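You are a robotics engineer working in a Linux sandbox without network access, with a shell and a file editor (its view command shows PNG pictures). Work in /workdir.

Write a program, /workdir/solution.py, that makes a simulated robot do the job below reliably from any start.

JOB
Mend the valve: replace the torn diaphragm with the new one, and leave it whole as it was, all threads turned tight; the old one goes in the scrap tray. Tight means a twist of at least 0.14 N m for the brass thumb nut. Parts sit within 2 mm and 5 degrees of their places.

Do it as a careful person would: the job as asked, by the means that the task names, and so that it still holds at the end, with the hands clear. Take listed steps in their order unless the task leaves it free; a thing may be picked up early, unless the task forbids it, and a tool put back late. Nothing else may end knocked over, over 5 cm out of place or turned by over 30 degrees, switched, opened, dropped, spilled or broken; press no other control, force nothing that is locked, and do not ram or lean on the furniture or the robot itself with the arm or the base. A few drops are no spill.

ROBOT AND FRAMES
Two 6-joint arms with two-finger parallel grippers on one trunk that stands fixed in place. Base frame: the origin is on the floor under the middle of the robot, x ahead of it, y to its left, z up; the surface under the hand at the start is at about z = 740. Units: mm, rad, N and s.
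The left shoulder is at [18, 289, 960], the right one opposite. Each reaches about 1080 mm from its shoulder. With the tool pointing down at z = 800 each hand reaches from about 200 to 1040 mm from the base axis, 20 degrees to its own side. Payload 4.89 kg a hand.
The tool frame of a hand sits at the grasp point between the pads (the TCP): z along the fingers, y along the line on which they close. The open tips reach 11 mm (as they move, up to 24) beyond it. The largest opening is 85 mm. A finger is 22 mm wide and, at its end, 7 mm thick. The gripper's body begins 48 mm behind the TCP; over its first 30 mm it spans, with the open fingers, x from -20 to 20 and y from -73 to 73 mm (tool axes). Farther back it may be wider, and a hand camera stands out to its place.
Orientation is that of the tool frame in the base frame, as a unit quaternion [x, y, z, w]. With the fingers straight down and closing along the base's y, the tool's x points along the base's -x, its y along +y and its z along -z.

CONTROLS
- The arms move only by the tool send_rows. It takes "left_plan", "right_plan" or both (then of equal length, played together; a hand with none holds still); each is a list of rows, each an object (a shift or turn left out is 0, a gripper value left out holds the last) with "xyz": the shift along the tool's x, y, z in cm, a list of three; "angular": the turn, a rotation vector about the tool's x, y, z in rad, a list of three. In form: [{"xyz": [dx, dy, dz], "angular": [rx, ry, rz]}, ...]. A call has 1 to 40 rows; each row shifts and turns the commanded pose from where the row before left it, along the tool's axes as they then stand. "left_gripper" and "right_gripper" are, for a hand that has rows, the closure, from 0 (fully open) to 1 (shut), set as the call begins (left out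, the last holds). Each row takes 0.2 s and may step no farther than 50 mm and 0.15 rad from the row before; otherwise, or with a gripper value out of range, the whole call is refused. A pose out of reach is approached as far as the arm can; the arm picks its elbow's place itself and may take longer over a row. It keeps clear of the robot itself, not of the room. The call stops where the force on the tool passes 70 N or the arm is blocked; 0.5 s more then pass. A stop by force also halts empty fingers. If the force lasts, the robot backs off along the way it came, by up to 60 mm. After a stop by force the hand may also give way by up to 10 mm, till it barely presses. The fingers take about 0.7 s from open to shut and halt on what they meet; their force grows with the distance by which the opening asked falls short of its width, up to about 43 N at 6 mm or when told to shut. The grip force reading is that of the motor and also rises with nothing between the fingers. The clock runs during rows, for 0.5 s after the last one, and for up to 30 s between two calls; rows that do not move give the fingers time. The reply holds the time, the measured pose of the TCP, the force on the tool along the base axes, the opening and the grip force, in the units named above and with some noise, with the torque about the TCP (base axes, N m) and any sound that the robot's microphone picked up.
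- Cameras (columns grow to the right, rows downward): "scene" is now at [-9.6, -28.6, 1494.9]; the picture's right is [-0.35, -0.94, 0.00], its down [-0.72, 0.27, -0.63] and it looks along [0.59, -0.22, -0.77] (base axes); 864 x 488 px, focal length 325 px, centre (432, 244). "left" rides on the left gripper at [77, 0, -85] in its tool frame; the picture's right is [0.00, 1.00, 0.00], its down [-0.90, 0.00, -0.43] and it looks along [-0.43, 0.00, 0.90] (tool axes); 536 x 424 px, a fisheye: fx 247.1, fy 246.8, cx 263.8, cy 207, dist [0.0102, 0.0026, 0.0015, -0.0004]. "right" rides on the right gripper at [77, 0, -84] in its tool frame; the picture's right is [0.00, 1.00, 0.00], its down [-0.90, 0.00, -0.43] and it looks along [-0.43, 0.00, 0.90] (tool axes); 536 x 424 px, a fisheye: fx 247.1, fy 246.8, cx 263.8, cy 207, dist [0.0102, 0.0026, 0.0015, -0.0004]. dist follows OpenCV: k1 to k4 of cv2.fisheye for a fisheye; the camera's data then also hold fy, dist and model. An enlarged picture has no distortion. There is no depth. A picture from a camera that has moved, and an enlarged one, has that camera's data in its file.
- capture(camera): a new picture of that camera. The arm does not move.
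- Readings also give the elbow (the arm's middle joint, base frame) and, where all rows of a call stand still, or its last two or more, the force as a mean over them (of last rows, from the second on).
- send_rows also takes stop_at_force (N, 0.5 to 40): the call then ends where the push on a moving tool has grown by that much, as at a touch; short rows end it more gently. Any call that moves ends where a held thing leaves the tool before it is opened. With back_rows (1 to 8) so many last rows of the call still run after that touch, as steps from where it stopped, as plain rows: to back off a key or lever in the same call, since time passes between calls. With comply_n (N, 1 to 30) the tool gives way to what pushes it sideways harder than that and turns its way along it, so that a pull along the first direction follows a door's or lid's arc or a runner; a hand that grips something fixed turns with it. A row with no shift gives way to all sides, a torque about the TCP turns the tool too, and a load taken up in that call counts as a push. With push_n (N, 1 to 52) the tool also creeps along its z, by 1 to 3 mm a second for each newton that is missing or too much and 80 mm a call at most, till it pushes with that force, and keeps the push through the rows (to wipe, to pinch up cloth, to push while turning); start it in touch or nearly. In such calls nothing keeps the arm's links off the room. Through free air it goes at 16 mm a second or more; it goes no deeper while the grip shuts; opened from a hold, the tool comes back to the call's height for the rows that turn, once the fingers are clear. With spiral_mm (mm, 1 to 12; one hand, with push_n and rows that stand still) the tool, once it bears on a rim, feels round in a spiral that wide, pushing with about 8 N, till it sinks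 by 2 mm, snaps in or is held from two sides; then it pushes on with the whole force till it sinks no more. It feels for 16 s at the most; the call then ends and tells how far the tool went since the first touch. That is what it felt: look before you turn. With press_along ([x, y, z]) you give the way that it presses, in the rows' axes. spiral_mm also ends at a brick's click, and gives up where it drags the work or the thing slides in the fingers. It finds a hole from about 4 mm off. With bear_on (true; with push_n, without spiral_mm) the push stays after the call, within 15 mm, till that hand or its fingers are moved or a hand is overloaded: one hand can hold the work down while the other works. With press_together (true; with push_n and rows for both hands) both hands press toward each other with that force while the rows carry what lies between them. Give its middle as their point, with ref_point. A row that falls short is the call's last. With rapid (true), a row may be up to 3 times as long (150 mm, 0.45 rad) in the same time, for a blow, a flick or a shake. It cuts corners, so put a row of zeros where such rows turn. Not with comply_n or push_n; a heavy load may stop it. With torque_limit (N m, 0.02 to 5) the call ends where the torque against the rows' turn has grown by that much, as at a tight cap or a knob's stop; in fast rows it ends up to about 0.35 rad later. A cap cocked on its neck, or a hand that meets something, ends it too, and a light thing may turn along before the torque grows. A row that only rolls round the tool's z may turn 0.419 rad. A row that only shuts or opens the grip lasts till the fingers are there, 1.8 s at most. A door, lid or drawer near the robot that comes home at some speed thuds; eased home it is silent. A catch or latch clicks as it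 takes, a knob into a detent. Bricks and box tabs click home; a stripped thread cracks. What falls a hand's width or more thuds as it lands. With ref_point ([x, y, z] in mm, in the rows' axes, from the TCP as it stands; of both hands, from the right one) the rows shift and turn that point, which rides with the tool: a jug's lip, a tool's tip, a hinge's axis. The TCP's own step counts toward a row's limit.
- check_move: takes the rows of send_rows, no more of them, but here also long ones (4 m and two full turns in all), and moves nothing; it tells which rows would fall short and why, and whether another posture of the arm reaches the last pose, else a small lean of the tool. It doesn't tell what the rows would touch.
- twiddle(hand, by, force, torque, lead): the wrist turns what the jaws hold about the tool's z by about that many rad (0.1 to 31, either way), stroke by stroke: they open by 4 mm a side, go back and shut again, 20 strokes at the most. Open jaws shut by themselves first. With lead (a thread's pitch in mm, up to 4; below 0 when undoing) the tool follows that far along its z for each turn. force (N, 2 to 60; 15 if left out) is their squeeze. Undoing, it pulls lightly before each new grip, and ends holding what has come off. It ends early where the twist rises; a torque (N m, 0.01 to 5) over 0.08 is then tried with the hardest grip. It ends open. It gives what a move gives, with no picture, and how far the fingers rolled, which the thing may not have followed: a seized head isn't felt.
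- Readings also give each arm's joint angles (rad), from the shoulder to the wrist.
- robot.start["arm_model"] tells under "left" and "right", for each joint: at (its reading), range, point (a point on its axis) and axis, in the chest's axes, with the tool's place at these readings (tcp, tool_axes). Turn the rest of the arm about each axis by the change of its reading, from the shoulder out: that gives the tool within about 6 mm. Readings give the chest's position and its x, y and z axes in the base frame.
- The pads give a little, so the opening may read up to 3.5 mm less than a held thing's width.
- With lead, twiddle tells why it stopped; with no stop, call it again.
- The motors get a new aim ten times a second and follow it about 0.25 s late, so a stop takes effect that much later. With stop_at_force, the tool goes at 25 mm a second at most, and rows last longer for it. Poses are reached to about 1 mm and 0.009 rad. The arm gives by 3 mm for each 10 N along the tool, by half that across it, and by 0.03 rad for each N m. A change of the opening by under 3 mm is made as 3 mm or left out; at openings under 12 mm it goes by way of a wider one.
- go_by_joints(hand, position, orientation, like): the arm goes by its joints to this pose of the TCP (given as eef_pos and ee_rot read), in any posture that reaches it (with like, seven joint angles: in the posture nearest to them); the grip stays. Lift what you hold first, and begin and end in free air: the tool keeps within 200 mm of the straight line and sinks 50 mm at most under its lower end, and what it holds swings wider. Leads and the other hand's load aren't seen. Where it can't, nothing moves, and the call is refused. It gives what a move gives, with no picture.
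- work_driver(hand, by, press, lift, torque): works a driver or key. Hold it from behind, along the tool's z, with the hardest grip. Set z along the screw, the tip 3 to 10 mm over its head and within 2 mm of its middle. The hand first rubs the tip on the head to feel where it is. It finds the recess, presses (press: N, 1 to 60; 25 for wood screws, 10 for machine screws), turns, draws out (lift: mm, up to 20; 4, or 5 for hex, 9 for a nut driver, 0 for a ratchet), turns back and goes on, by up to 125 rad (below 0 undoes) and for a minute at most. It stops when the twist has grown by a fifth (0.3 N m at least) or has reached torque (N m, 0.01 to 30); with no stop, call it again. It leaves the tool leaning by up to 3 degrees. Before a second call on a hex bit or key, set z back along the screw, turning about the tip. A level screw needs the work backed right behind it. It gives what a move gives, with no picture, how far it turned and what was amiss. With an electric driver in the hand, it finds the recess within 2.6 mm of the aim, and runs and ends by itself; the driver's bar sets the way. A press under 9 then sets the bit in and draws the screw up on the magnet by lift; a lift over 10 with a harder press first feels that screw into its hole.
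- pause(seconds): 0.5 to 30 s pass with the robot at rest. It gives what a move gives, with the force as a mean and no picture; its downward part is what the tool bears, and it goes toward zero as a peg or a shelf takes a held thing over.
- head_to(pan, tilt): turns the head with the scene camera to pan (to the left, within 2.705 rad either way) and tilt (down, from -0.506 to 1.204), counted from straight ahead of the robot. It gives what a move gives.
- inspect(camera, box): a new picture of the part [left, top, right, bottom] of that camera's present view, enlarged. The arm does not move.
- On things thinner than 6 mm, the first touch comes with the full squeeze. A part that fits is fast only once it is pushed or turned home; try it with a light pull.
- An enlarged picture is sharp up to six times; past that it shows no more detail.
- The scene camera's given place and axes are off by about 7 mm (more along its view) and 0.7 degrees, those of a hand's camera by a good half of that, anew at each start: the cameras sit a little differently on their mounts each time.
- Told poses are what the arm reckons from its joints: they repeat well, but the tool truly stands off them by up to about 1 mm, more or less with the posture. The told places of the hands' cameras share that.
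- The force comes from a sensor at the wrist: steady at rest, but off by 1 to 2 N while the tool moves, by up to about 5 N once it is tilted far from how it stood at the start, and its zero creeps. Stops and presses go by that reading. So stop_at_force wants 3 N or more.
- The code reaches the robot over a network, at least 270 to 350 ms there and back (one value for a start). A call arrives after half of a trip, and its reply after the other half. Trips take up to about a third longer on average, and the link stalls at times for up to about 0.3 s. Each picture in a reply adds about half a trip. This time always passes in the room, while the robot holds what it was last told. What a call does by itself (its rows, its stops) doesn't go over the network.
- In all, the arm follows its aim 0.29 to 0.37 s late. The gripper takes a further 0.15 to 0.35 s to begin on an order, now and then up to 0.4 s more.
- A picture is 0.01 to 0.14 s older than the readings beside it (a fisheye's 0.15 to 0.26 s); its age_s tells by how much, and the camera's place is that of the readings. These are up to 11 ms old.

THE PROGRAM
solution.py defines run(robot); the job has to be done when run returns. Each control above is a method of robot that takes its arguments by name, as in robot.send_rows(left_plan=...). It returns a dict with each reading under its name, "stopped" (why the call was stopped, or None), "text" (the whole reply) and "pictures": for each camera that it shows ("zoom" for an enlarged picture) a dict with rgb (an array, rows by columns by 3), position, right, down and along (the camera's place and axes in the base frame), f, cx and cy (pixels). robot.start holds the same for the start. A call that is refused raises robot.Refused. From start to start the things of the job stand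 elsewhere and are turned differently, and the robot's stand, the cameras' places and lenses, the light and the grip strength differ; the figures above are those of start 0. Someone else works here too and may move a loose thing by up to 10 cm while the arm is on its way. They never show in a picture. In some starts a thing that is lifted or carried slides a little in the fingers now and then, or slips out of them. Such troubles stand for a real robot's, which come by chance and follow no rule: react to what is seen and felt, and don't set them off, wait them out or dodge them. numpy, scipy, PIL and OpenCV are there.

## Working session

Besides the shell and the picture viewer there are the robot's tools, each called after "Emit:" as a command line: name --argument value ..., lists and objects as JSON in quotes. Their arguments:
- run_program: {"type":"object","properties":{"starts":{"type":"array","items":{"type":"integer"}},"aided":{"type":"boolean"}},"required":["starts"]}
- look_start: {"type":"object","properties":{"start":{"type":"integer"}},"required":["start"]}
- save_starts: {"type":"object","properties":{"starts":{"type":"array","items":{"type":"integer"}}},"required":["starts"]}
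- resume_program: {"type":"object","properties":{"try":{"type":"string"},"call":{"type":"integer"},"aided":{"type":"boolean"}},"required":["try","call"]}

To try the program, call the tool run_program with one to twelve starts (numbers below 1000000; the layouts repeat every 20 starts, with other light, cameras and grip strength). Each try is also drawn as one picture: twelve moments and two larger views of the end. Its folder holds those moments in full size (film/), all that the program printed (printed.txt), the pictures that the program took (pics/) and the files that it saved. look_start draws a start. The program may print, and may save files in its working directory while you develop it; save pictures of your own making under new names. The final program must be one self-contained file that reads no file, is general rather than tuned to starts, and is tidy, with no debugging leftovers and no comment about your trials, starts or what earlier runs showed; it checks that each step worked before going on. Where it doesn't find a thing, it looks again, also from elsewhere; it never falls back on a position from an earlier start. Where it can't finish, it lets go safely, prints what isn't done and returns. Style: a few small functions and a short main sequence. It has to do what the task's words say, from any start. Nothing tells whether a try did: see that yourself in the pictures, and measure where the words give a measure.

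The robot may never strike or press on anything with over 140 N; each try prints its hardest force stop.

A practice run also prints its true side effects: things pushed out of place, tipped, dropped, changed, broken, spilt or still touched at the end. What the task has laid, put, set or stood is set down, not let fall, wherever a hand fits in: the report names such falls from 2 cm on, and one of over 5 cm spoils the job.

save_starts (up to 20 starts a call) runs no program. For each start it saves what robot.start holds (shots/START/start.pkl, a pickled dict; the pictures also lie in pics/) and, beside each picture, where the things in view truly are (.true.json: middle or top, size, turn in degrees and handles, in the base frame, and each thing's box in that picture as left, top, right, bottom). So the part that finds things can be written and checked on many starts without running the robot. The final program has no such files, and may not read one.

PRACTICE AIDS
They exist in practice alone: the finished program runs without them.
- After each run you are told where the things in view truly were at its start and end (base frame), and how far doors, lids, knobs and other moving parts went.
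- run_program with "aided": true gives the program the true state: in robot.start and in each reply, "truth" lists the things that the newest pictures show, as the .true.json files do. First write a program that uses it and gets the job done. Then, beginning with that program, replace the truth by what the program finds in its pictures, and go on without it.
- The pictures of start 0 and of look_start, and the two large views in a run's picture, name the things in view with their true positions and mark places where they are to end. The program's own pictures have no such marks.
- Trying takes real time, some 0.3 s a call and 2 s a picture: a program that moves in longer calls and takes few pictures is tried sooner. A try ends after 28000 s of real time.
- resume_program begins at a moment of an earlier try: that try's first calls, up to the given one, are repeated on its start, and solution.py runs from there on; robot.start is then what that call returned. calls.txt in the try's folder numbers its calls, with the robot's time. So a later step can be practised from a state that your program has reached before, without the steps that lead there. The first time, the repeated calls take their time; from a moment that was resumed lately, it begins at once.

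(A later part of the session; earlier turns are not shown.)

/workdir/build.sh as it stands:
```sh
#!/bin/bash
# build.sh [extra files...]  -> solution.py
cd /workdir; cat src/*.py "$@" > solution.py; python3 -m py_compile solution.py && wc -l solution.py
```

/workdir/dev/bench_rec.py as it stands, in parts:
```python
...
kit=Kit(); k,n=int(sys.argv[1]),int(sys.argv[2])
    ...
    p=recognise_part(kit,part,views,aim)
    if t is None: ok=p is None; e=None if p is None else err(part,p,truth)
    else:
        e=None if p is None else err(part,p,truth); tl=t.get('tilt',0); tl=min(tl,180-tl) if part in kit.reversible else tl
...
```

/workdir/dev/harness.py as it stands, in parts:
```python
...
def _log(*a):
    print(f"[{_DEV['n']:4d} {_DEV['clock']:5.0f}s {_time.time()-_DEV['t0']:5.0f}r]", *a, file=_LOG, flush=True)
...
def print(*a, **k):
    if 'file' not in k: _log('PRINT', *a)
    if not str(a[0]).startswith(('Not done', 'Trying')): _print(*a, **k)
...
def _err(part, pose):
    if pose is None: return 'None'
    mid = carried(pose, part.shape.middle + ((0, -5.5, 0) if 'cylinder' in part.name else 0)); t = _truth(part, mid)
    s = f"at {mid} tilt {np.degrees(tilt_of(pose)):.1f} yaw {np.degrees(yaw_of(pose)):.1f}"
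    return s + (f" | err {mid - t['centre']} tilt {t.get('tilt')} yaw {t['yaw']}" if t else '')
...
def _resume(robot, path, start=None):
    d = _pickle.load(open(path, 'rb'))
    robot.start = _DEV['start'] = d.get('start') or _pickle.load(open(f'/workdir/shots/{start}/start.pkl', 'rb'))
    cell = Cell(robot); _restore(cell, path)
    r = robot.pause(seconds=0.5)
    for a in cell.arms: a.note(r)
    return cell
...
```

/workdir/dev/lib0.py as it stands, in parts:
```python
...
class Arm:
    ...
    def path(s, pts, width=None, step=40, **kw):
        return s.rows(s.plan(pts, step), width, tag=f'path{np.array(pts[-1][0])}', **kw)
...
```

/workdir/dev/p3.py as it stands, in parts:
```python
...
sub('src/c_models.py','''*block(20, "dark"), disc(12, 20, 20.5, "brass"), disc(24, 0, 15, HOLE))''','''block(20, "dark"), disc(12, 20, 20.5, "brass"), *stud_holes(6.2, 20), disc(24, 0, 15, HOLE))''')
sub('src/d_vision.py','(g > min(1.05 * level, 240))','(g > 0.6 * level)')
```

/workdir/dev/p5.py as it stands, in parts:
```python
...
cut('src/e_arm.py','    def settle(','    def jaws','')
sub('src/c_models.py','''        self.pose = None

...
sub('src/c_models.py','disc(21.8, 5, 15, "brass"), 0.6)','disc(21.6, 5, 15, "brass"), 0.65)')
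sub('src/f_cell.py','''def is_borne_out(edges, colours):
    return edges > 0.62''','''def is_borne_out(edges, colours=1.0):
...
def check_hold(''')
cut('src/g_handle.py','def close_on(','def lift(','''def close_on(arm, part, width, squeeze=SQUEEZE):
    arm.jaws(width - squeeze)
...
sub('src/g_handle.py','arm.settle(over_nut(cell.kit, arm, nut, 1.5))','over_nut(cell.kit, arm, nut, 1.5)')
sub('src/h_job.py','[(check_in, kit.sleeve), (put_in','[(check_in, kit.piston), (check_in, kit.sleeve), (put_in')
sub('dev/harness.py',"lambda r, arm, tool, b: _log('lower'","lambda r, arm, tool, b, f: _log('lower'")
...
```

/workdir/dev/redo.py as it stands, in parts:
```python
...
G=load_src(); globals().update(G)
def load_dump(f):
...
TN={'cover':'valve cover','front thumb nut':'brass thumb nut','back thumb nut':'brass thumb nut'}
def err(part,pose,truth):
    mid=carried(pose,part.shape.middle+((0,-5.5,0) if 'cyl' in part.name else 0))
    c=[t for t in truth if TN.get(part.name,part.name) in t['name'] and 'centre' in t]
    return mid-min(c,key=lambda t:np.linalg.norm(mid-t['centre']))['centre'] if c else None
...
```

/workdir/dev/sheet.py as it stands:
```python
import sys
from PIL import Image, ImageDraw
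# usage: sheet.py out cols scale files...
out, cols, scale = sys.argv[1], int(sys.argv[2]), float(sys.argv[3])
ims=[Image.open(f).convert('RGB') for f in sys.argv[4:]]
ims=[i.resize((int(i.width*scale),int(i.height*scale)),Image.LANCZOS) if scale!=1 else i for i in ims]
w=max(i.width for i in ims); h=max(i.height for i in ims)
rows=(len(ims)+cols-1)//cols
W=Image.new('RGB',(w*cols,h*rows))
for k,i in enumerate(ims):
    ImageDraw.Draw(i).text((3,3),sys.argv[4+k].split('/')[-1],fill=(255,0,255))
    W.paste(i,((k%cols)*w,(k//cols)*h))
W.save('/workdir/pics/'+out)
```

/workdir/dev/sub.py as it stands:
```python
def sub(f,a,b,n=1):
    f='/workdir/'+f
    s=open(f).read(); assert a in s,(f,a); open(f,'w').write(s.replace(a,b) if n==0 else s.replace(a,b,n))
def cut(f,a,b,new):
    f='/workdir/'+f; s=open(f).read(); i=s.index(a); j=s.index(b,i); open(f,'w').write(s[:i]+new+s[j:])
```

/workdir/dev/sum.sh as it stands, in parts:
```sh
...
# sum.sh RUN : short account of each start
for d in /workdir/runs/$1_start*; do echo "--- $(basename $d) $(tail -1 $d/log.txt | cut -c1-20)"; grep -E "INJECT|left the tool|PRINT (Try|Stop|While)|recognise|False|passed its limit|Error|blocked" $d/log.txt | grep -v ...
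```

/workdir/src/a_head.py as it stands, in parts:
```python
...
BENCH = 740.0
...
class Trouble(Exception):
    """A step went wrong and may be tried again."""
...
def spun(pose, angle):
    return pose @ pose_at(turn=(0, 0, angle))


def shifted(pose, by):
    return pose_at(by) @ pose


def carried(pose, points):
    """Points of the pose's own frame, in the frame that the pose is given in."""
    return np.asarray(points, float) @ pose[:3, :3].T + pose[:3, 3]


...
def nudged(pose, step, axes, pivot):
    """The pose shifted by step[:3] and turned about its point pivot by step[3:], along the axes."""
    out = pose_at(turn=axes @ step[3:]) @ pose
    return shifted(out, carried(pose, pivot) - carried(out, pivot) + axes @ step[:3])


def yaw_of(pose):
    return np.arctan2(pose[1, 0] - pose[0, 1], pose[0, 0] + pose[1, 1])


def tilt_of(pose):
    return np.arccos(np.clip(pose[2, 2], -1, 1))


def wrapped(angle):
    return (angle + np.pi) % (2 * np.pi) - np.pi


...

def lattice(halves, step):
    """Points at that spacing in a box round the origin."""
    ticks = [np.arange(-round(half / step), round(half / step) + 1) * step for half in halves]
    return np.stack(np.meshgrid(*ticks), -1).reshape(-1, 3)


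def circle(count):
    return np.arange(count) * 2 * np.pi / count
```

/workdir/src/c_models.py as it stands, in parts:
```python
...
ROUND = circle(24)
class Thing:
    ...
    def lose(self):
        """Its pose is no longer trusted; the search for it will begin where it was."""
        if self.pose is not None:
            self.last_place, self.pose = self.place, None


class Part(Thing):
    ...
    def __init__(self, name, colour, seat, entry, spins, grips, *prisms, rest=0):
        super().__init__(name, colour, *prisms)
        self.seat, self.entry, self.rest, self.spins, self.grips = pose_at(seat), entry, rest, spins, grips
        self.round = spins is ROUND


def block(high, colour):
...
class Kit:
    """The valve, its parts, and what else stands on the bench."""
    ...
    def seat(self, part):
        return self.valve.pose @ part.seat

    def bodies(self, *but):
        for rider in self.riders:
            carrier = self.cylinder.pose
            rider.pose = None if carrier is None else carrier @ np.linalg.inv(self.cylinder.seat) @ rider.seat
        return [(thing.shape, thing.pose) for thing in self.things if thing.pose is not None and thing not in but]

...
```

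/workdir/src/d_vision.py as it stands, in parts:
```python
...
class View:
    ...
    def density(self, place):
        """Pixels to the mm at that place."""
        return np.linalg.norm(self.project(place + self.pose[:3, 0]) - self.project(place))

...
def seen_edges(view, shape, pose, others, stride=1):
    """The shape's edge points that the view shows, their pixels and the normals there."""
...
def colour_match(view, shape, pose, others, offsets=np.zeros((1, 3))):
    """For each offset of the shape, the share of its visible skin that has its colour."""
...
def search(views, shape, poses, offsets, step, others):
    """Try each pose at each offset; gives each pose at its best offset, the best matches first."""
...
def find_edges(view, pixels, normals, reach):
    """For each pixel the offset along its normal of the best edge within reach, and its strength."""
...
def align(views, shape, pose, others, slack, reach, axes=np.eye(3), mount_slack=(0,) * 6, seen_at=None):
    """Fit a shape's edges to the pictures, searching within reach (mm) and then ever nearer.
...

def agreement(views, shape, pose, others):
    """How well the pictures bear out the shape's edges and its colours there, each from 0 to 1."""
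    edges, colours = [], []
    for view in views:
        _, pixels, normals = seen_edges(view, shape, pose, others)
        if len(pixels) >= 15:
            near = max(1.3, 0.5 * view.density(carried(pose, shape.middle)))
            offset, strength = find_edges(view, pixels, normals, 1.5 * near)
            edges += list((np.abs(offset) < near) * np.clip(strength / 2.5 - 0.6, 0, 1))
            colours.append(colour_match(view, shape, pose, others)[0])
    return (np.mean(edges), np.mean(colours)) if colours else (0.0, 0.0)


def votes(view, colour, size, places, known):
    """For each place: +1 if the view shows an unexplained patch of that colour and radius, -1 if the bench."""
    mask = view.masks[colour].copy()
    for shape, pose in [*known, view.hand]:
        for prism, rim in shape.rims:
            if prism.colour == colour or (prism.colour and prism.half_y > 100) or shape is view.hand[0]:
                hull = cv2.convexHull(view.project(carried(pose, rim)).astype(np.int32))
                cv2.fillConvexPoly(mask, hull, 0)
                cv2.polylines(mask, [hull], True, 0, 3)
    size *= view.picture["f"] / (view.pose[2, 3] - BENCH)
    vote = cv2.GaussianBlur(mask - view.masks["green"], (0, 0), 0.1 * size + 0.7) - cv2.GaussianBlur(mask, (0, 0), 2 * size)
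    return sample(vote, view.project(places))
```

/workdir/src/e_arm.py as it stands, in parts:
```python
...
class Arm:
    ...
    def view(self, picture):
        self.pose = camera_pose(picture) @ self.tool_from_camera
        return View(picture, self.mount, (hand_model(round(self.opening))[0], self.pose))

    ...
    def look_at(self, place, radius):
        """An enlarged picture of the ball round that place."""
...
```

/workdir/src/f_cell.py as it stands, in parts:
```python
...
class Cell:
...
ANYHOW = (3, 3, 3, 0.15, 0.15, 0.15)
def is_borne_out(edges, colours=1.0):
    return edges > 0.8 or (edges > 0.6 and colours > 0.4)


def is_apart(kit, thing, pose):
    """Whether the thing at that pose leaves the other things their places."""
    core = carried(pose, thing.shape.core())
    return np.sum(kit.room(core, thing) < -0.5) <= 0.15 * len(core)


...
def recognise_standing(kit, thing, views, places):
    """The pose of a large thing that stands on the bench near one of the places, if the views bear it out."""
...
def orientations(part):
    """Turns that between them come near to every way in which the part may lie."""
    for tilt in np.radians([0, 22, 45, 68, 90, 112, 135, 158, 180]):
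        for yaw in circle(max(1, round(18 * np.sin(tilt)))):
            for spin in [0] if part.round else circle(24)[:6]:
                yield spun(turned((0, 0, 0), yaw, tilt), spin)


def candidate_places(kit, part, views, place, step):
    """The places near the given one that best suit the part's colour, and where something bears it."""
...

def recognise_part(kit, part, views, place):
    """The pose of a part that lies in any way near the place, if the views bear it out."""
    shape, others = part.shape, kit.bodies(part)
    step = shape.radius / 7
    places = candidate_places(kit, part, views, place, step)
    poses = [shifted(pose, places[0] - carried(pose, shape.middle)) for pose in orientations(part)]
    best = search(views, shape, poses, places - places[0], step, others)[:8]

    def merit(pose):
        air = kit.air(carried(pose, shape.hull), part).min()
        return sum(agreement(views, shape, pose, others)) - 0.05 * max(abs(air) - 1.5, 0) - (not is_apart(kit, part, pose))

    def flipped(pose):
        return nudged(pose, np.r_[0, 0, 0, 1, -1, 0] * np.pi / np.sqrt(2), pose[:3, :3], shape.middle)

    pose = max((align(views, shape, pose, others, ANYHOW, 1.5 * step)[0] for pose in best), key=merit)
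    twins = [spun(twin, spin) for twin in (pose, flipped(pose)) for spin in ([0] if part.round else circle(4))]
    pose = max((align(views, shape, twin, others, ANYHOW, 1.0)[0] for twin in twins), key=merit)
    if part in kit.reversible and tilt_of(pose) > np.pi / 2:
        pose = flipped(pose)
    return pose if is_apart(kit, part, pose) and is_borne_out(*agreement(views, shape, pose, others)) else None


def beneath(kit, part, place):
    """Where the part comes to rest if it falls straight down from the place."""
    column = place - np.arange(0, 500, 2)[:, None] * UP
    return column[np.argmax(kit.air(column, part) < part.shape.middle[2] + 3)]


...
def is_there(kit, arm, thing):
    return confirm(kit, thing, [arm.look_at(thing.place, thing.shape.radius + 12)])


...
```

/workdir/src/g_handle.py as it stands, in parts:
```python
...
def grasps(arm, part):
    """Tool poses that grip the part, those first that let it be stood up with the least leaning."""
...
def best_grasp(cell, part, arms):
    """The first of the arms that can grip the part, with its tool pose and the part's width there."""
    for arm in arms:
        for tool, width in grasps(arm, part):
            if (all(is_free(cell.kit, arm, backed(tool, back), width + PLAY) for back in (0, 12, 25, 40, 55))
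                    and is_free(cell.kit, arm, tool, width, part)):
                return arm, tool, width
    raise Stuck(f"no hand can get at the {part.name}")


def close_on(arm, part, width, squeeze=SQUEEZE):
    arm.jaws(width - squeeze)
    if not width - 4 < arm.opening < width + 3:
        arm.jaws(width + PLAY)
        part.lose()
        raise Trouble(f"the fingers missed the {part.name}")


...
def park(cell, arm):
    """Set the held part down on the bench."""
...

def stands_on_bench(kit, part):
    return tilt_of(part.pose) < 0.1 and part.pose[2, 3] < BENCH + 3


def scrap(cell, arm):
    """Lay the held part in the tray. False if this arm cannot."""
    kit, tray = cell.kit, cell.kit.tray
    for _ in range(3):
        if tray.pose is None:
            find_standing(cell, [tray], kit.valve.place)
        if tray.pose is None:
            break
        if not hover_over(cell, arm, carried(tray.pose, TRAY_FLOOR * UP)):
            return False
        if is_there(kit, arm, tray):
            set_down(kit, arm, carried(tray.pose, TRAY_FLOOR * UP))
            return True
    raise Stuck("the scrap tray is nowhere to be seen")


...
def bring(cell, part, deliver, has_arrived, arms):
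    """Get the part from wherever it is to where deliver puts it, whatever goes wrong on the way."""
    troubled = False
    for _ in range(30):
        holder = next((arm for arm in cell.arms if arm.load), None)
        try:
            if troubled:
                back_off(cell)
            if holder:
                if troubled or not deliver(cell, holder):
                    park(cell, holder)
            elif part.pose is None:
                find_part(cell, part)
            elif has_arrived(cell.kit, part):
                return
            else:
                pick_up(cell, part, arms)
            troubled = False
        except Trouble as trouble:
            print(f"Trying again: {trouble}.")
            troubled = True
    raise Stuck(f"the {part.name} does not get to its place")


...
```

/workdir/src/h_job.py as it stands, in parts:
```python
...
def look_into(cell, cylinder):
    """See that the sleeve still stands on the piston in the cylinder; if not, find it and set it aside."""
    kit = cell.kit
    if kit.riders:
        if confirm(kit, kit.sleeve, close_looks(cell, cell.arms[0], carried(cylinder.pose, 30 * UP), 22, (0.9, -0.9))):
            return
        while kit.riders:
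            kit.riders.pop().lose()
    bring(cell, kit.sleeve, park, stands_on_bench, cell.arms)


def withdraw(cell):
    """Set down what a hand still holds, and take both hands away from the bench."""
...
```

View /workdir/pics/a.png

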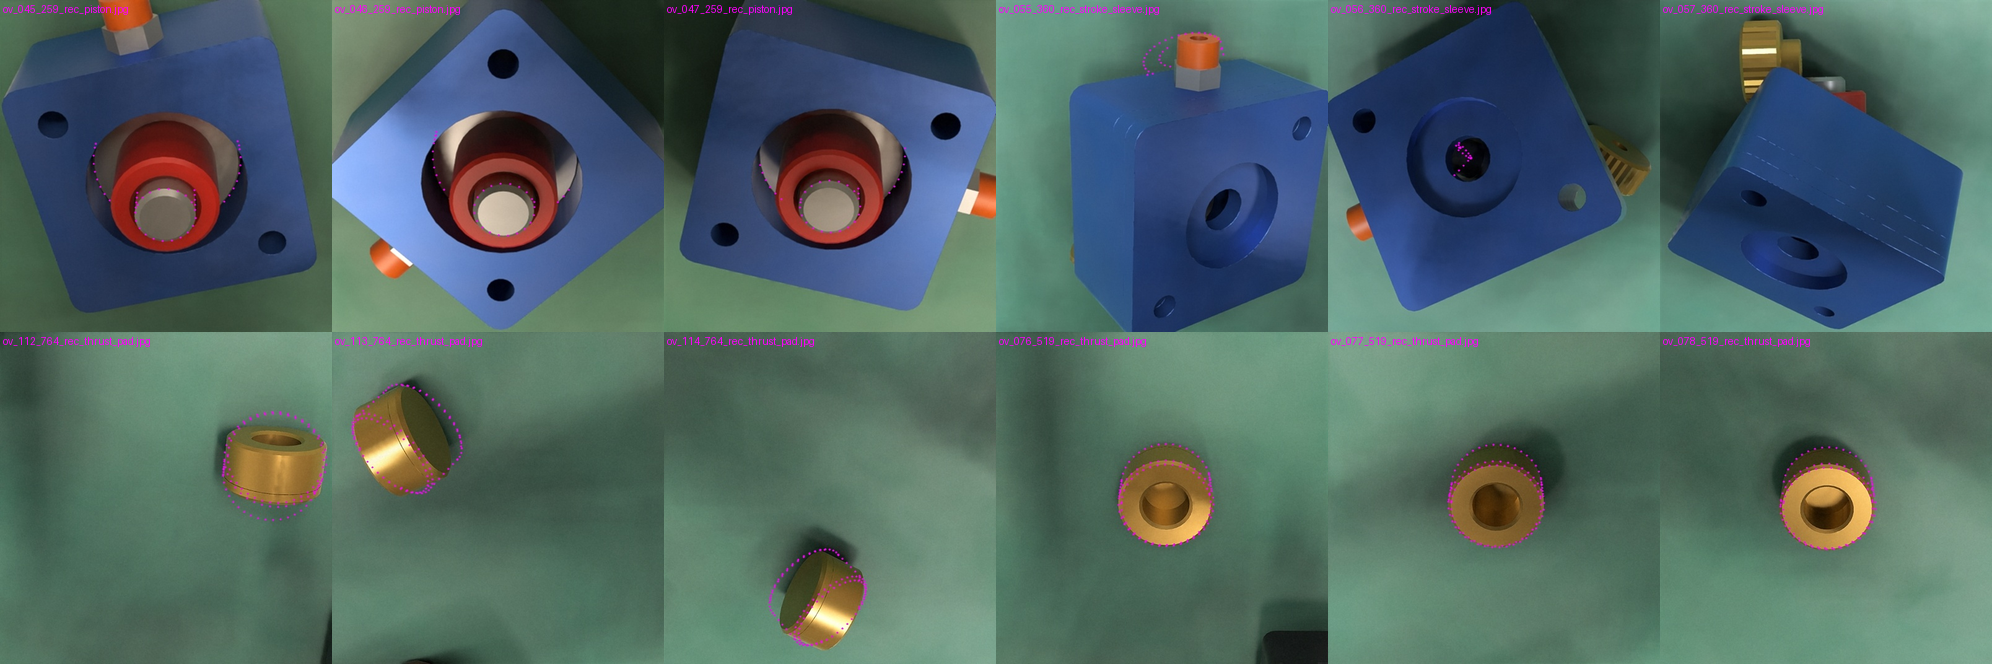

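```bash
cd /workdir/dev && cat > e1.py <<'EOF'
from sub import *
cut('src/d_vision.py','def agreement(','def votes(','''def edge_matches(view, shape, pose, others):
    """How well the picture bears out each of the shape's edge points that it shows, from 0 to 1."""
    _, pixels, normals = seen_edges(view, shape, pose, others)
    if len(pixels) < 15:
        return np.zeros(0)
    near = max(1.3, 0.5 * view.density(carried(pose, shape.middle)))
    offset, strength = find_edges(view, pixels, normals, 1.5 * near)
    return (np.abs(offset) < near) * np.clip(strength / 2.5 - 0.6, 0, 1)


def agreement(views, shape, pose, others):
    """How well the pictures bear out the shape's edges and its colours there, each from 0 to 1."""
    matches = [edge_matches(view, shape, pose, others) for view in views]
    colours = [colour_match(view, shape, pose, others)[0] for view, found in zip(views, matches) if len(found)]
    return (np.concatenate(matches).mean(), np.mean(colours)) if colours else (0.0, 0.0)


''')
cut('src/f_cell.py','def recognise_part(','def beneath(','''def merit(kit, part, views, pose):
    """Ranks poses of a part: by how much of the pictures they explain, and by whether it could lie so."""
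    shape, others = part.shape, kit.bodies(part)
    explained = np.mean([np.sum(edge_matches(view, shape, pose, others) - 0.5) for view in views]) / len(shape.hull)
    air = kit.air(carried(pose, shape.hull), part).min()
    return (sum(agreement(views, shape, pose, others)) + 2 * explained
            - 0.05 * max(abs(air) - 1.5, 0) - 2 * (not is_apart(kit, part, pose)))


def flipped(part, pose):
    return nudged(pose, np.r_[0, 0, 0, 1, -1, 0] * np.pi / np.sqrt(2), pose[:3, :3], part.shape.middle)


def recognise_part(kit, part, views, place):
    """The pose of a part that lies in any way near the place, if the views bear it out."""
    shape, others = part.shape, kit.bodies(part)
    step = shape.radius / 7

    def best_fit(poses, reach):
        fits = [align(views, shape, pose, others, ANYHOW, reach)[0] for pose in poses]
        return max(fits, key=lambda pose: merit(kit, part, views, pose))

    places = candidate_places(kit, part, views, place, step)
    poses = [shifted(pose, places[0] - carried(pose, shape.middle)) for pose in orientations(part)]
    guesses = [pose for hiding in ([], others) for pose in search(views, shape, poses, places - places[0], step, hiding)[:5]]
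    pose = best_fit(guesses + [kit.seat(part)], 1.5 * step)
    spins = [0] if part.round else circle(4)
    pose = best_fit([spun(twin, spin) for twin in (pose, flipped(part, pose)) for spin in spins], 1.0)
    if part in kit.reversible and tilt_of(pose) > np.pi / 2:
        pose = flipped(part, pose)
    return pose if is_apart(kit, part, pose) and is_borne_out(*agreement(views, shape, pose, others)) else None


''')
sub('dev/bench_rec.py',"    if t is None: ok=p is None; e=None if p is None else err(part,p,truth)\n","""    if t is None and p is not None:
        t=min([t for t in truth if TN.get(name,name) in t['name'] and 'centre' in t],key=lambda t:np.linalg.norm(carried(p,part.shape.middle)-t['centre']),default=None)
    if t is None: ok=p is None; e=None
""")
EOF
python3 e1.py; export OMP_NUM_THREADS=1 OPENBLAS_NUM_THREADS=1; (timeout 575 python3 bench_rec.py 0 2 > /tmp/b0.txt 2>&1 & timeout 575 python3 bench_rec.py 1 2 > /tmp/b1.txt 2>&1; wait); cat /tmp/b0.txt /tmp/b1.txt | cut -c1-3 | sort | uniq -c; grep -h -v "^ok" /tmp/b0.txt /tmp/b1.txt | cut -c1-170; tail -n 3 /tmp/b0.txt
```

```text
      1 BAD
     54 ok 
BAD  027_start102 047 piston truth 0 761 -> None 6s
ok   028_start121 060 torn diaphragm truth 0 814 -> (array([-0.28, -0.22, -0.41]), 2, array([0.91, 0.94])) 5s
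ok   028_start121 069 torn diaphragm truth 0 814 -> (array([-0.42,  0.03, -0.19]), 1, array([0.91, 0.94])) 5s
ok   028_start122 038 air cylinder truth 0 837 -> (array([-0.69, -0.59,  0.16]), 0, array([0.85, 0.86])) 45s
```

```bash
cd /workdir/dev && export OMP_NUM_THREADS=1 OPENBLAS_NUM_THREADS=1; (python3 bench_rec.py 0 1 '028_start1(2[2-9]|3)' > /tmp/b2.txt 2>&1 &) ; cat > t12.py <<'EOF'
from redo import *
kit=Kit()
views,pose,others,truth,kind,name=load_dump('/workdir/runs/027_start102/dump_047.pkl')
part=kit.piston; kit.bodies=lambda *a: others; kit.valve.pose=others[0][1]
print([(len(s.prisms),p[:3,3]) for s,p in others])
print(pose[:3,3],merit(kit,part,views,pose),is_apart(kit,part,pose),agreement(views,part.shape,pose,others))
m0=G['merit']
def m(kit,part,views,pose):
    r=m0(kit,part,views,pose); print(carried(pose,part.shape.middle),round(np.degrees(tilt_of(pose))),round(r,2),np.array(agreement(views,part.shape,pose,others)),is_apart(kit,part,pose)); return r
G['merit']=m
recognise_part(kit,part,views,np.array([540.6,-230.8,763]))
EOF
python3 t12.py; grep -n -B6 -A6 "ov47$" ../runs/027_start102/log.txt | cut -c1-200
```

```text
[(7, array([621.06, -51.01, 741.26])), (4, array([ 671.23, -347.54,  740.  ])), (1, array([711.69, 119.57, 740.  ])), (2, array([891.71,  32.32, 873.  ])), (2, array([531.93, 146.67, 741.18])), (2, array([621.06, -51.01, 808.26])), (3, array([621.06, -51.01, 811.26])), (5, array([621.06, -51.01, 811.26])), (7, array([ 540.61, -230.77,  740.  ])), (2, array([ 540.61, -230.77,  761.  ])), (5, array([501.38,  48.82, 740.  ])), (4, array([500.76, -50.26, 740.  ])), (4, array([ 521.14, -129.84,  740.  ]))]
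[ 541.09 -229.67  740.14] 1.4769737656623896 True (np.float32(0.9237288), np.float64(0.3700947697670039))
[ 540.86 -230.35  760.98] 178 -0.74 [0.73 0.3 ] False
[ 540.95 -230.49  761.02] 177 -0.68 [0.78 0.25] False
[ 540.89 -230.37  760.96] 178 -0.84 [0.7  0.27] False
[ 540.86 -230.3   760.99] 178 -0.78 [0.73 0.26] False
[ 541.89 -231.52  759.14] 174 -0.96 [0.66 0.27] False
[ 540.86 -230.35  760.98] 178 -0.74 [0.73 0.3 ] False
[ 540.51 -230.53  764.73] 2 1.04 [0.66 0.28] True
[ 541.89 -231.52  759.14] 174 -0.96 [0.66 0.27] False
[ 540.95 -230.49  761.02] 177 -0.68 [0.78 0.25] False
[ 540.89 -230.37  760.96] 178 -0.84 [0.7  0.27] False
[621.06 -51.01 846.26] 0 0.0 [0. 0.] True
[ 540.39 -230.37  764.85] 3 1.03 [0.67 0.27] True
[ 540.24 -230.55  762.36] 178 -0.83 [0.7  0.26] False
52-[ 239   536s   603r] confirm air cylinder 1 at [ 540.63 -236.27  755.  ] tilt 0.0 yaw 0.2 | err [ 0.63 -1.27  0.  ] tilt 0 yaw -90.0 True agree [0.93 0.73] ov40
53-[ 239   536s   603r] ===== take_off air cylinder at [ 540.63 -236.27  755.  ] tilt 0.0 yaw 0.2 | err [ 0.63 -1.27  0.  ] tilt 0 yaw -90.0
54-[ 247   550s   613r] confirm piston 2 at [ 541.51 -230.78  762.95] tilt 0.5 yaw 0.3 | err [ 1.51 -1.78  1.95] tilt 0 yaw -90.0 False agree [0.66 0.48] ov42
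55-[ 247   550s   613r] confirm stroke sleeve 2 at [ 540.82 -230.31  769.66] tilt 0.7 yaw -2.1 | err [ 0.82 -1.31  1.66] tilt 0 yaw -90.0 True agree [0.81 0.64] ov44
56-[ 247   550s   613r] ===== look_into air cylinder at [ 540.63 -236.27  755.  ] tilt 0.0 yaw 0.2 | err [ 0.63 -1.27  0.  ] tilt 0 yaw -90.0
57-[ 247   550s   613r] ===== take_off stroke sleeve at [ 540.82 -230.31  769.66] tilt 0.7 yaw -2.1 | err [ 0.82 -1.31  1.66] tilt 0 yaw -90.0
58:[ 259   574s   638r] recognise piston [ 540.61 -230.77  763.  ] at [ 541.08 -229.82  761.14] tilt 0.4 yaw -19.1 | err [ 1.08 -0.82  0.14] tilt 0 yaw -90.0 agree [0.92 0.37] ov47
59-[ 259   574s   638r] ===== take_off piston at [ 541.08 -229.82  761.14] tilt 0.4 yaw -19.1 | err [ 1.08 -0.82  0.14] tilt 0 yaw -90.0
60-[ 259   574s   638r] grasp guide plate left [621.06 -51.01 833.99] [-0.13  0.    0.  ] 56
61-[ 263   586s   648r] confirm guide plate 1 at [621.2  -51.4  817.26] tilt 0.0 yaw -0.4 | err [ 1.2  -1.4   1.26] tilt 0 yaw -90.0 False agree [0.85 0.04] ov48
62-[ 263   586s   648r] PRINT Trying again: the guide plate is not where it was.
63-[ 276   611s   693r] recognise guide plate [621.06 -51.01 817.26] None agree [0.9  0.18] ov51
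64-[ 294   668s   763r] recognise guide plate [503.58  51.   768.05] None agree [0.57 0.2 ] ov54
```

```bash
cd /workdir && grep -h "confirm scrap" runs/02[378]_*/log.txt | sed -E 's/.*err/err/' | cut -c1-100; python3 dev/sheet.py a.png 4 0.8 runs/028_start129/ov_*conf_scrap* runs/028_start125/ov_*conf_scrap* runs/028_start120/ov_*conf_scrap*
```

```text
err [0.53 0.98 0.5 ] tilt 0 yaw -90.0 True agree [0.72 0.84] ov50
err [0.52 0.82 0.5 ] tilt 0 yaw -90.0 False agree [0.5  0.88] ov65
err [-0.02  0.71  0.5 ] tilt 0 yaw -90.0 False agree [0.49 0.9 ] ov68
err [0.12 0.71 0.5 ] tilt 0 yaw -90.0 False agree [0.51 0.91] ov71
err [ 3.62 -1.15  0.5 ] tilt 0 yaw -90.0 False agree [0.4  0.85] ov43
err [-1.17 -1.54  0.5 ] tilt 0 yaw -90.0 True agree [0.88 0.86] ov43
err [-0.44 -0.46  0.5 ] tilt 0 yaw -90.0 True agree [0.82 0.86] ov43
err [-0.33  1.53  0.5 ] tilt 0 yaw -90.0 True agree [0.99 0.7 ] ov81
err [1.99 0.58 0.5 ] tilt 0 yaw -90.0 True agree [0.96 0.77] ov56
err [-0.98  2.92  0.5 ] tilt 0 yaw -90.0 True agree [0.8  0.63] ov78
err [-1.07 -0.06  0.5 ] tilt 0 yaw -90.0 True agree [0.96 0.94] ov51
err [-0.82 -0.16  0.5 ] tilt 0 yaw -90.0 True agree [0.99 0.91] ov83
err [ 1.22 -1.05  0.5 ] tilt 0 yaw -90.0 True agree [0.77 0.93] ov62
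err [-1.16  0.31  0.5 ] tilt 0 yaw -90.0 True agree [0.82 0.82] ov47
err [ 0.31 -0.63  0.5 ] tilt 0 yaw -90.0 True agree [0.82 0.84] ov51
err [1.54 0.25 0.5 ] tilt 0 yaw -90.0 False agree [0.39 0.82] ov49
err [-0.45 -0.23  0.5 ] tilt 0 yaw -90.0 True agree [0.7  0.79] ov52
err [-0.66  1.08  0.5 ] tilt 0 yaw -90.0 True agree [0.97 0.81] ov60
err [-0.31  0.19  0.5 ] tilt 0 yaw -90.0 True agree [0.72 0.8 ] ov55
err [-1.13  0.06  0.5 ] tilt 0 yaw -90.0 True agree [0.86 0.87] ov55
err [1.2  0.62 0.5 ] tilt 0 yaw -90.0 True agree [0.6  0.83] ov67
err [-0.15  0.53  0.5 ] tilt 0 yaw -90.0 True agree [0.8  0.84] ov43
```

View /workdir/pics/a.png

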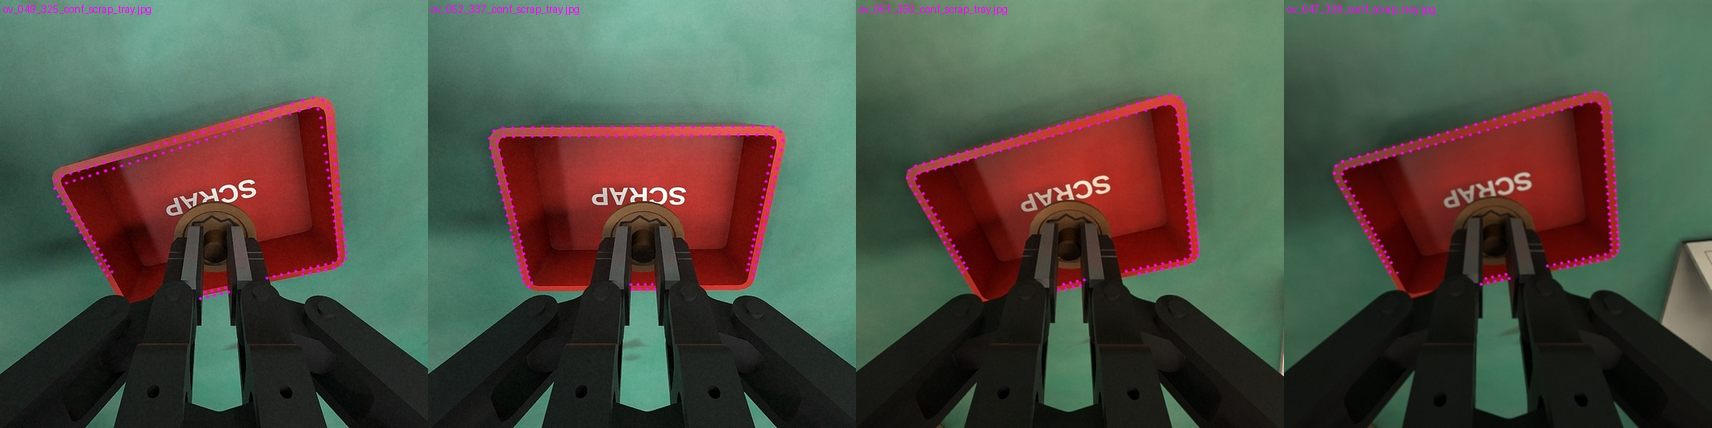

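```bash
cd /workdir/dev && cat /tmp/b2.txt | grep -v "^ok"; wc -l /tmp/b2.txt; cat > t13.py <<'EOF'
from redo import *
kit=Kit()
for f in sorted(glob.glob('/workdir/runs/02*/dump_*.pkl')):
    tag=glob.glob(os.path.dirname(f)+f'/ov_{f[-7:-4]}_*')
    if not tag or 'conf_scrap' not in tag[0]: continue
    views,pose,others,truth,kind,name=load_dump(f); kit.bodies=lambda *a: others
    t0=time.time(); p=recognise_standing(kit,kit.tray,views,[carried(pose,kit.tray.shape.middle)+(7,-12,0)])
    print(f[14:],None if p is None else (err(kit.tray,p,truth),round(np.degrees(yaw_of(p)),1),np.array(agreement(views,kit.tray.shape,p,others))),time.time()-t0)
EOF
python3 t13.py
```

```text
0 /tmp/b2.txt
023_start0/dump_050.pkl (array([0.42, 1.54, 0.5 ]), np.float64(0.1), array([0.72, 0.82])) 0.9910778999328613
023_start1/dump_065.pkl (array([0.87, 0.67, 0.5 ]), np.float64(-179.7), array([0.86, 0.88])) 1.0673277378082275
023_start1/dump_068.pkl (array([0.34, 0.81, 0.5 ]), np.float64(-179.7), array([0.84, 0.86])) 1.097076654434204
023_start1/dump_071.pkl (array([0.53, 0.75, 0.5 ]), np.float64(-179.7), array([0.86, 0.89])) 1.2242443561553955
023_start2/dump_043.pkl (array([ 1.24, -0.63,  0.5 ]), np.float64(0.3), array([0.84, 0.87])) 0.9670686721801758
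023_start3/dump_043.pkl (array([-1.23, -1.14,  0.5 ]), np.float64(-0.5), array([0.92, 0.83])) 0.9141585826873779
023_start7/dump_043.pkl (array([-0.67,  0.2 ,  0.5 ]), np.float64(179.8), array([0.75, 0.8 ])) 0.8756194114685059
028_start129/dump_049.pkl (array([-0.49,  0.85,  0.5 ]), np.float64(-0.1), array([0.76, 0.81])) 1.0286211967468262
```

```bash
cd /workdir/dev && cat > e2.py <<'EOF'
from sub import *
sub('src/g_handle.py','''        if is_there(kit, arm, tray):
''','''        tray.pose = recognise_standing(kit, tray, [arm.look_at(tray.place, tray.shape.radius)], [tray.place])
        if tray.pose is not None:
''')
sub('src/c_models.py','''        self.round = spins is ROUND
''','''        self.round = spins is ROUND
        self.blocked = []  # tool poses at which the fingers met something unseen
''')
sub('src/a_head.py','''def lattice(''','''def is_near(a, b, shift, turn):
    change = np.linalg.inv(a) @ b
    return np.linalg.norm(change[:3, 3]) < shift and Rotation.from_matrix(change[:3, :3]).magnitude() < turn


def lattice(''')
sub('src/g_handle.py','''        for tool, width in grasps(arm, part):
            if (all(''','''        for tool, width in grasps(arm, part):
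            if any(is_near(tool, other, 8, 0.5) for other in part.blocked):
                continue
            if (all(''')
sub('src/g_handle.py','''            part.lose()
            raise Trouble(f"the fingers met something at the {part.name}")
        close_on''','''            part.blocked = [*part.blocked[-2:], tool]
            part.lose()
            raise Trouble(f"the fingers met something at the {part.name}")
        close_on''')
sub('src/g_handle.py','''                if troubled or not deliver(cell, holder):
                    park(cell, holder)
''','''                if troubled or not deliver(cell, holder):
                    park(cell, holder)
                if troubled:
                    part.lose()
''')
sub('src/g_handle.py','''def stands_on_bench(kit, part):
    return tilt_of(part.pose) < 0.1 and part.pose[2, 3] < BENCH + 3
''','''def is_upright(kit, part):
    return tilt_of(part.pose) < 0.15


def stands_alone(kit, part):
    return is_upright(kit, part) and part.pose[2, 3] < BENCH + 12
''')
sub('src/h_job.py','''    if kit.riders:
        if confirm''','''    bring(cell, cylinder, park, is_upright, cell.arms)
    if kit.riders:
        if confirm''')
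sub('src/h_job.py','stands_on_bench','stands_alone')
EOF
python3 e2.py; cd ..; cat /tmp/b2.txt | cut -c1-150 | grep -v "^ok"; wc -l /tmp/b2.txt; ps aux | grep bench_rec | head -2
```

```text
0 /tmp/b2.txt
agent     5965  0.0  0.0   4320  2616 ?        S    19:36   0:00 grep bench_rec
```

```bash
cd /workdir && cat > dev/s_flip.py <<'EOF'
def _scenario(robot):
    global lean_of
    cell = _resume(robot, '/workdir/runs/019_start4/state_312.pkl', 4); kit = cell.kit
    true_lean = lean_of
    for part in (kit.pad, kit.new, kit.nuts[0], kit.cover):
        try:
            lean_of = lambda hold: wrapped(true_lean(hold) + np.pi)
            bring(cell, part, park, lambda kit, p: tilt_of(p.pose) > 2.2, cell.arms)
            _log('##### inverted', part.name, _err(part, part.pose))
            lean_of = true_lean
            bring(cell, part, park, is_upright, cell.arms)
            _log('##### upright', part.name, _err(part, part.pose))
        except Stuck as e:
            _log('##### STUCK', e)
    withdraw(cell)
EOF
./build.sh dev/harness.py dev/s_flip.py
```

```text
1604 solution.py
```

Emit:
resume_program --try "019_start4" --call 312 --aided true

```text
start 4: the program ran to its end; ended at 5712 s after 2119 calls; force stops 1, the hardest at 90 N; side effects: none; picture: runs/029_start4/film.png
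truly, at the start (base frame, mm): new diaphragm middle [713.0, -16.0, 747.0], turned -118.0 degrees; guide plate middle [620.0, -50.0, 816.0], turned -90.0 degrees; air cylinder middle [620.0, -56.0, 837.0], turned -90.0 degrees; valve cover middle [620.0, -50.0, 862.0], turned -90.0 degrees; brass thumb nut middle [601.0, -31.0, 879.0], turned -90.0 degrees; brass thumb nut middle [639.0, -69.0, 879.0], turned -90.0 degrees; scrap top [670.0, -350.0, 744.0], turned -90.0 degrees; scrap tray middle [670.0, -350.0, 757.0], turned -90.0 degrees; leaflet middle [862.0, 45.0, 873.0], turned -91.0 degrees
truly, at the end (base frame, mm): new diaphragm middle [463.0, -204.0, 747.0], turned -143.0 degrees; brass thrust pad middle [460.0, -113.0, 753.0], turned -28.0 degrees; guide plate middle [581.0, -190.0, 746.0], turned -89.0 degrees; air cylinder middle [461.0, 24.0, 755.0], turned -90.0 degrees; valve piston middle [460.0, 30.0, 761.0], turned -90.0 degrees; stroke sleeve middle [460.0, 30.0, 768.0], turned -90.0 degrees; valve cover middle [560.0, 89.0, 750.0], turned -118.0 degrees; brass thumb nut middle [499.0, -92.0, 747.0], turned -115.0 degrees; brass thumb nut middle [520.0, -130.0, 747.0], turned -81.0 degrees; torn diaphragm middle [620.0, -50.0, 814.0], turned -90.0 degrees; scrap top [670.0, -350.0, 744.0], turned -90.0 degrees
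```

```bash
cd /workdir; cat /tmp/b2.txt | cut -c1-150 | grep -v "^ok"; wc -l /tmp/b2.txt; grep -E "#####|recognise|PRINT|limit|take |grasp" runs/029_start4/log.txt | sed -E 's/yaw [-0-9.]*//g; s/ +/ /g; s/ [0-9]+s [0-9]+r\]/]/; s/recognise ([a-z ]*)\[[^]]*\]/rec \1/' | cut -c1-150 | head -70
```

```text
BAD  028_start122 057 stroke sleeve truth 106 753 -> None 4s
BAD  028_start131 114 thrust pad truth 86 753 -> None 5s
BAD  028_start131 117 thrust pad truth 86 753 -> None 4s
42 /tmp/b2.txt
[ 1] grasp thrust pad left [ 455.72 -123.61 762.4 ] [-105. 60. -0.] 26
[ 8] take thrust pad [-4.98 0. 21.58] lean -119.6 o 25.2
[ 31] rec thrust pad  at [ 464.11 -111.98 752.48] tilt 85.7 | err [ 0.11 0.02 -0.52] tilt 86 agree [0.94 0.53] ov5
[ 31] grasp thrust pad left [ 472.27 -119.33 766.84] [-41.98 40. 0. ] 26
[ 37] take thrust pad [-0.48 0. 18.89] lean -54.5 o 25.6
[ 60] rec thrust pad  at [ 459.98 -110.65 746.86] tilt 179.9 agree [0.92 0.91] ov10
[ 60] ##### inverted thrust pad at [ 459.98 -110.65 746.86] tilt 179.9 
[ 60] grasp thrust pad left [ 455.52 -105.93 767.1 ] [-46.31 -30. -0.09] 26
[ 66] take thrust pad [ 4.77 -0. 20.26] lean 150.0 o 25.2
[ 89] rec thrust pad  None agree [0.41 0.83] ov15
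[ 107] rec thrust pad  None agree [0.41 0.86] ov18
[ 119] rec thrust pad  None agree [0. 0.] ov21
[ 131] rec thrust pad  None agree [0. 0.] ov24
[ 144] rec thrust pad  None agree [0.55 0.97] ov27
[ 160] rec thrust pad  None agree [0.42 0.85] ov30
[ 172] rec thrust pad  None agree [0. 0.] ov33
[ 188] rec thrust pad  None agree [0.14 0.64] ov36
[ 200] rec thrust pad  None agree [0.28 0.45] ov39
[ 212] rec thrust pad  None agree [0.3 0.5] ov42
[ 229] rec thrust pad  None agree [0.34 0.14] ov45
[ 241] rec thrust pad  None agree [0.2 0.57] ov48
[ 253] rec thrust pad  None agree [0.22 0.33] ov51
[ 270] rec thrust pad  None agree [0. 0.] ov54
[ 282] rec thrust pad  None agree [0.21 0.6 ] ov57
[ 294] rec thrust pad  None agree [0.39 0.37] ov60
[ 311] rec thrust pad  None agree [0.28 0.46] ov63
[ 325] rec thrust pad  None agree [0.15 0.35] ov66
[ 328] PRINT Trying again: the right arm fell short.
[ 345] rec thrust pad  None agree [0.45 0.88] ov69
[ 363] rec thrust pad  None agree [0.42 0.88] ov72
[ 375] rec thrust pad  None agree [0. 0.] ov75
[ 388] rec thrust pad  None agree [0.34 0.33] ov78
[ 401] rec thrust pad  None agree [0.54 0.95] ov81
[ 417] rec thrust pad  None agree [0.43 0.87] ov84
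[ 429] rec thrust pad  None agree [0. 0.] ov87
[ 441] rec thrust pad  None agree [0. 0.] ov90
[ 457] rec thrust pad  None agree [0.2 0.55] ov93
[ 469] rec thrust pad  None agree [0.31 0.43] ov96
[ 481] rec thrust pad  None agree [0.37 0.14] ov99
[ 498] rec thrust pad  None agree [0.24 0.57] ov102
[ 511] rec thrust pad  None agree [0. 0.] ov105
[ 524] rec thrust pad  None agree [0.23 0.49] ov108
[ 541] rec thrust pad  None agree [0.25 0.34] ov111
[ 553] rec thrust pad  None agree [0.26 0.27] ov114
[ 565] rec thrust pad  None agree [0.12 0.61] ov117
[ 582] rec thrust pad  None agree [0.31 0.56] ov120
[ 595] rec thrust pad  None agree [0. 0.] ov123
[ 598] PRINT Trying again: the right arm fell short.
[ 601] call send_rows right [ 622.6 -396.5 942.9] F [-6.9, -3.3, 3.3] o 85.3 stopped in row 2 (right hand): the force on the tool passed its limit 
[ 601] PRINT Trying again: the right arm met something.
[ 617] rec thrust pad  None agree [0.43 0.87] ov126
[ 635] rec thrust pad  None agree [0.43 0.87] ov129
[ 647] rec thrust pad  None agree [0. 0.] ov132
[ 659] rec thrust pad  None agree [0. 0.] ov135
[ 672] rec thrust pad  None agree [0.54 0.96] ov138
[ 688] rec thrust pad  None agree [0.45 0.86] ov141
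[ 700] rec thrust pad  None agree [0. 0.] ov144
[ 716] rec thrust pad  None agree [0.16 0.57] ov147
[ 728] rec thrust pad  None agree [0.29 0.45] ov150
[ 740] rec thrust pad  None agree [0.34 0.12] ov153
[ 757] rec thrust pad  None agree [0.22 0.53] ov156
[ 769] rec thrust pad  None agree [0.26 0.54] ov159
[ 782] rec thrust pad  None agree [0. 0.] ov162
[ 798] rec thrust pad  None agree [0. 0.] ov165
[ 810] rec thrust pad  None agree [0.26 0.25] ov168
[ 822] rec thrust pad  None agree [0. 0.] ov171
[ 838] rec thrust pad  None agree [0.2 0.33] ov174
[ 841] PRINT Trying again: the right arm fell short.
[ 859] rec thrust pad  None agree [0.45 0.87] ov177
[ 877] rec thrust pad  None agree [0.39 0.89] ov180
```

```bash
cd /workdir && grep -E "#####|PRINT|limit" runs/029_start4/log.txt | cut -c1-200 | head -40; python3 dev/sheet.py a.png 6 0.62 runs/029_start4/ov_01[3-8]_* runs/029_start4/ov_02[567]_* runs/029_start4/ov_00[345]_*; grep -n -E "^ *(9(0[5-9]|1[0-4])) " runs/029_start4/calls.txt | cut -c1-250; sed -n 908,916p runs/029_start4/calls.txt | cut -c1-250
```

```text
[  60   756s   725r] ##### inverted thrust pad at [ 459.98 -110.65  746.86] tilt 179.9 yaw -25.7
[ 328  1409s  1295r] PRINT Trying again: the right arm fell short.
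[ 598  2069s  1866r] PRINT Trying again: the right arm fell short.
[ 601  2074s  1870r]    call send_rows right [ 622.6 -396.5  942.9] F [-6.9, -3.3, 3.3] o 85.3 stopped in row 2 (right hand): the force on the tool passed its limit  
[ 601  2074s  1870r] PRINT Trying again: the right arm met something.
[ 841  2651s  2376r] PRINT Trying again: the right arm fell short.
[1083  3233s  2866r] PRINT Trying again: the right arm fell short.
[1338  3851s  3390r] PRINT Trying again: the right arm fell short.
[1581  4428s  3892r] PRINT Trying again: the right arm fell short.
[1846  5061s  4511r] ##### STUCK the thrust pad is nowhere to be seen
[1880  5138s  4591r] ##### inverted new diaphragm at [ 473.61 -206.04  746.16] tilt 179.7 yaw -155.8 | err [ 0.61 -0.04 -0.84] tilt 180 yaw 127.0
[1910  5205s  4657r] ##### upright new diaphragm at [ 463.3  -203.96  746.18] tilt 0.7 yaw -2.6 | err [ 0.3   0.04 -0.82] tilt 0 yaw -143.0
[1970  5327s  4785r] ##### inverted front thumb nut at [490.89 -59.79 746.91] tilt 179.6 yaw -67.5 | err [-0.11  0.21 -0.09] tilt 180 yaw 179.0
[1990  5372s  4836r] PRINT Trying again: the left arm fell short.
[1994  5378s  4839r] PRINT Trying again: the left arm fell short.
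[2008  5402s  4866r] ##### upright front thumb nut at [499.68 -91.51 747.  ] tilt 0.4 yaw -138.6 | err [ 0.68  0.49 -0.  ] tilt 0 yaw -115.0
[2068  5552s  5070r] ##### inverted cover at [560.33  89.33 749.52] tilt 179.9 yaw -14.0
[2117  5705s  5246r] ##### upright cover at [560.33  89.48 749.79] tilt 0.0 yaw -27.9 | err [ 0.33  0.48 -0.21] tilt 0 yaw -118.0
905:905 2056.0 s send_rows
906:906 2056.3 s capture
907:907 2056.9 s inspect
908:908 2063.7 s send_rows
909:909 2068.0 s send_rows
910:910 2069.2 s send_rows
911:911 2070.4 s send_rows
912:912 2073.0 s send_rows
913:913 2074.2 s send_rows
914:914 2075.9 s send_rows
908 2063.7 s send_rows
909 2068.0 s send_rows
910 2069.2 s send_rows
911 2070.4 s send_rows
912 2073.0 s send_rows
913 2074.2 s send_rows
914 2075.9 s send_rows
915 2078.5 s send_rows
916 2082.9 s send_rows
```

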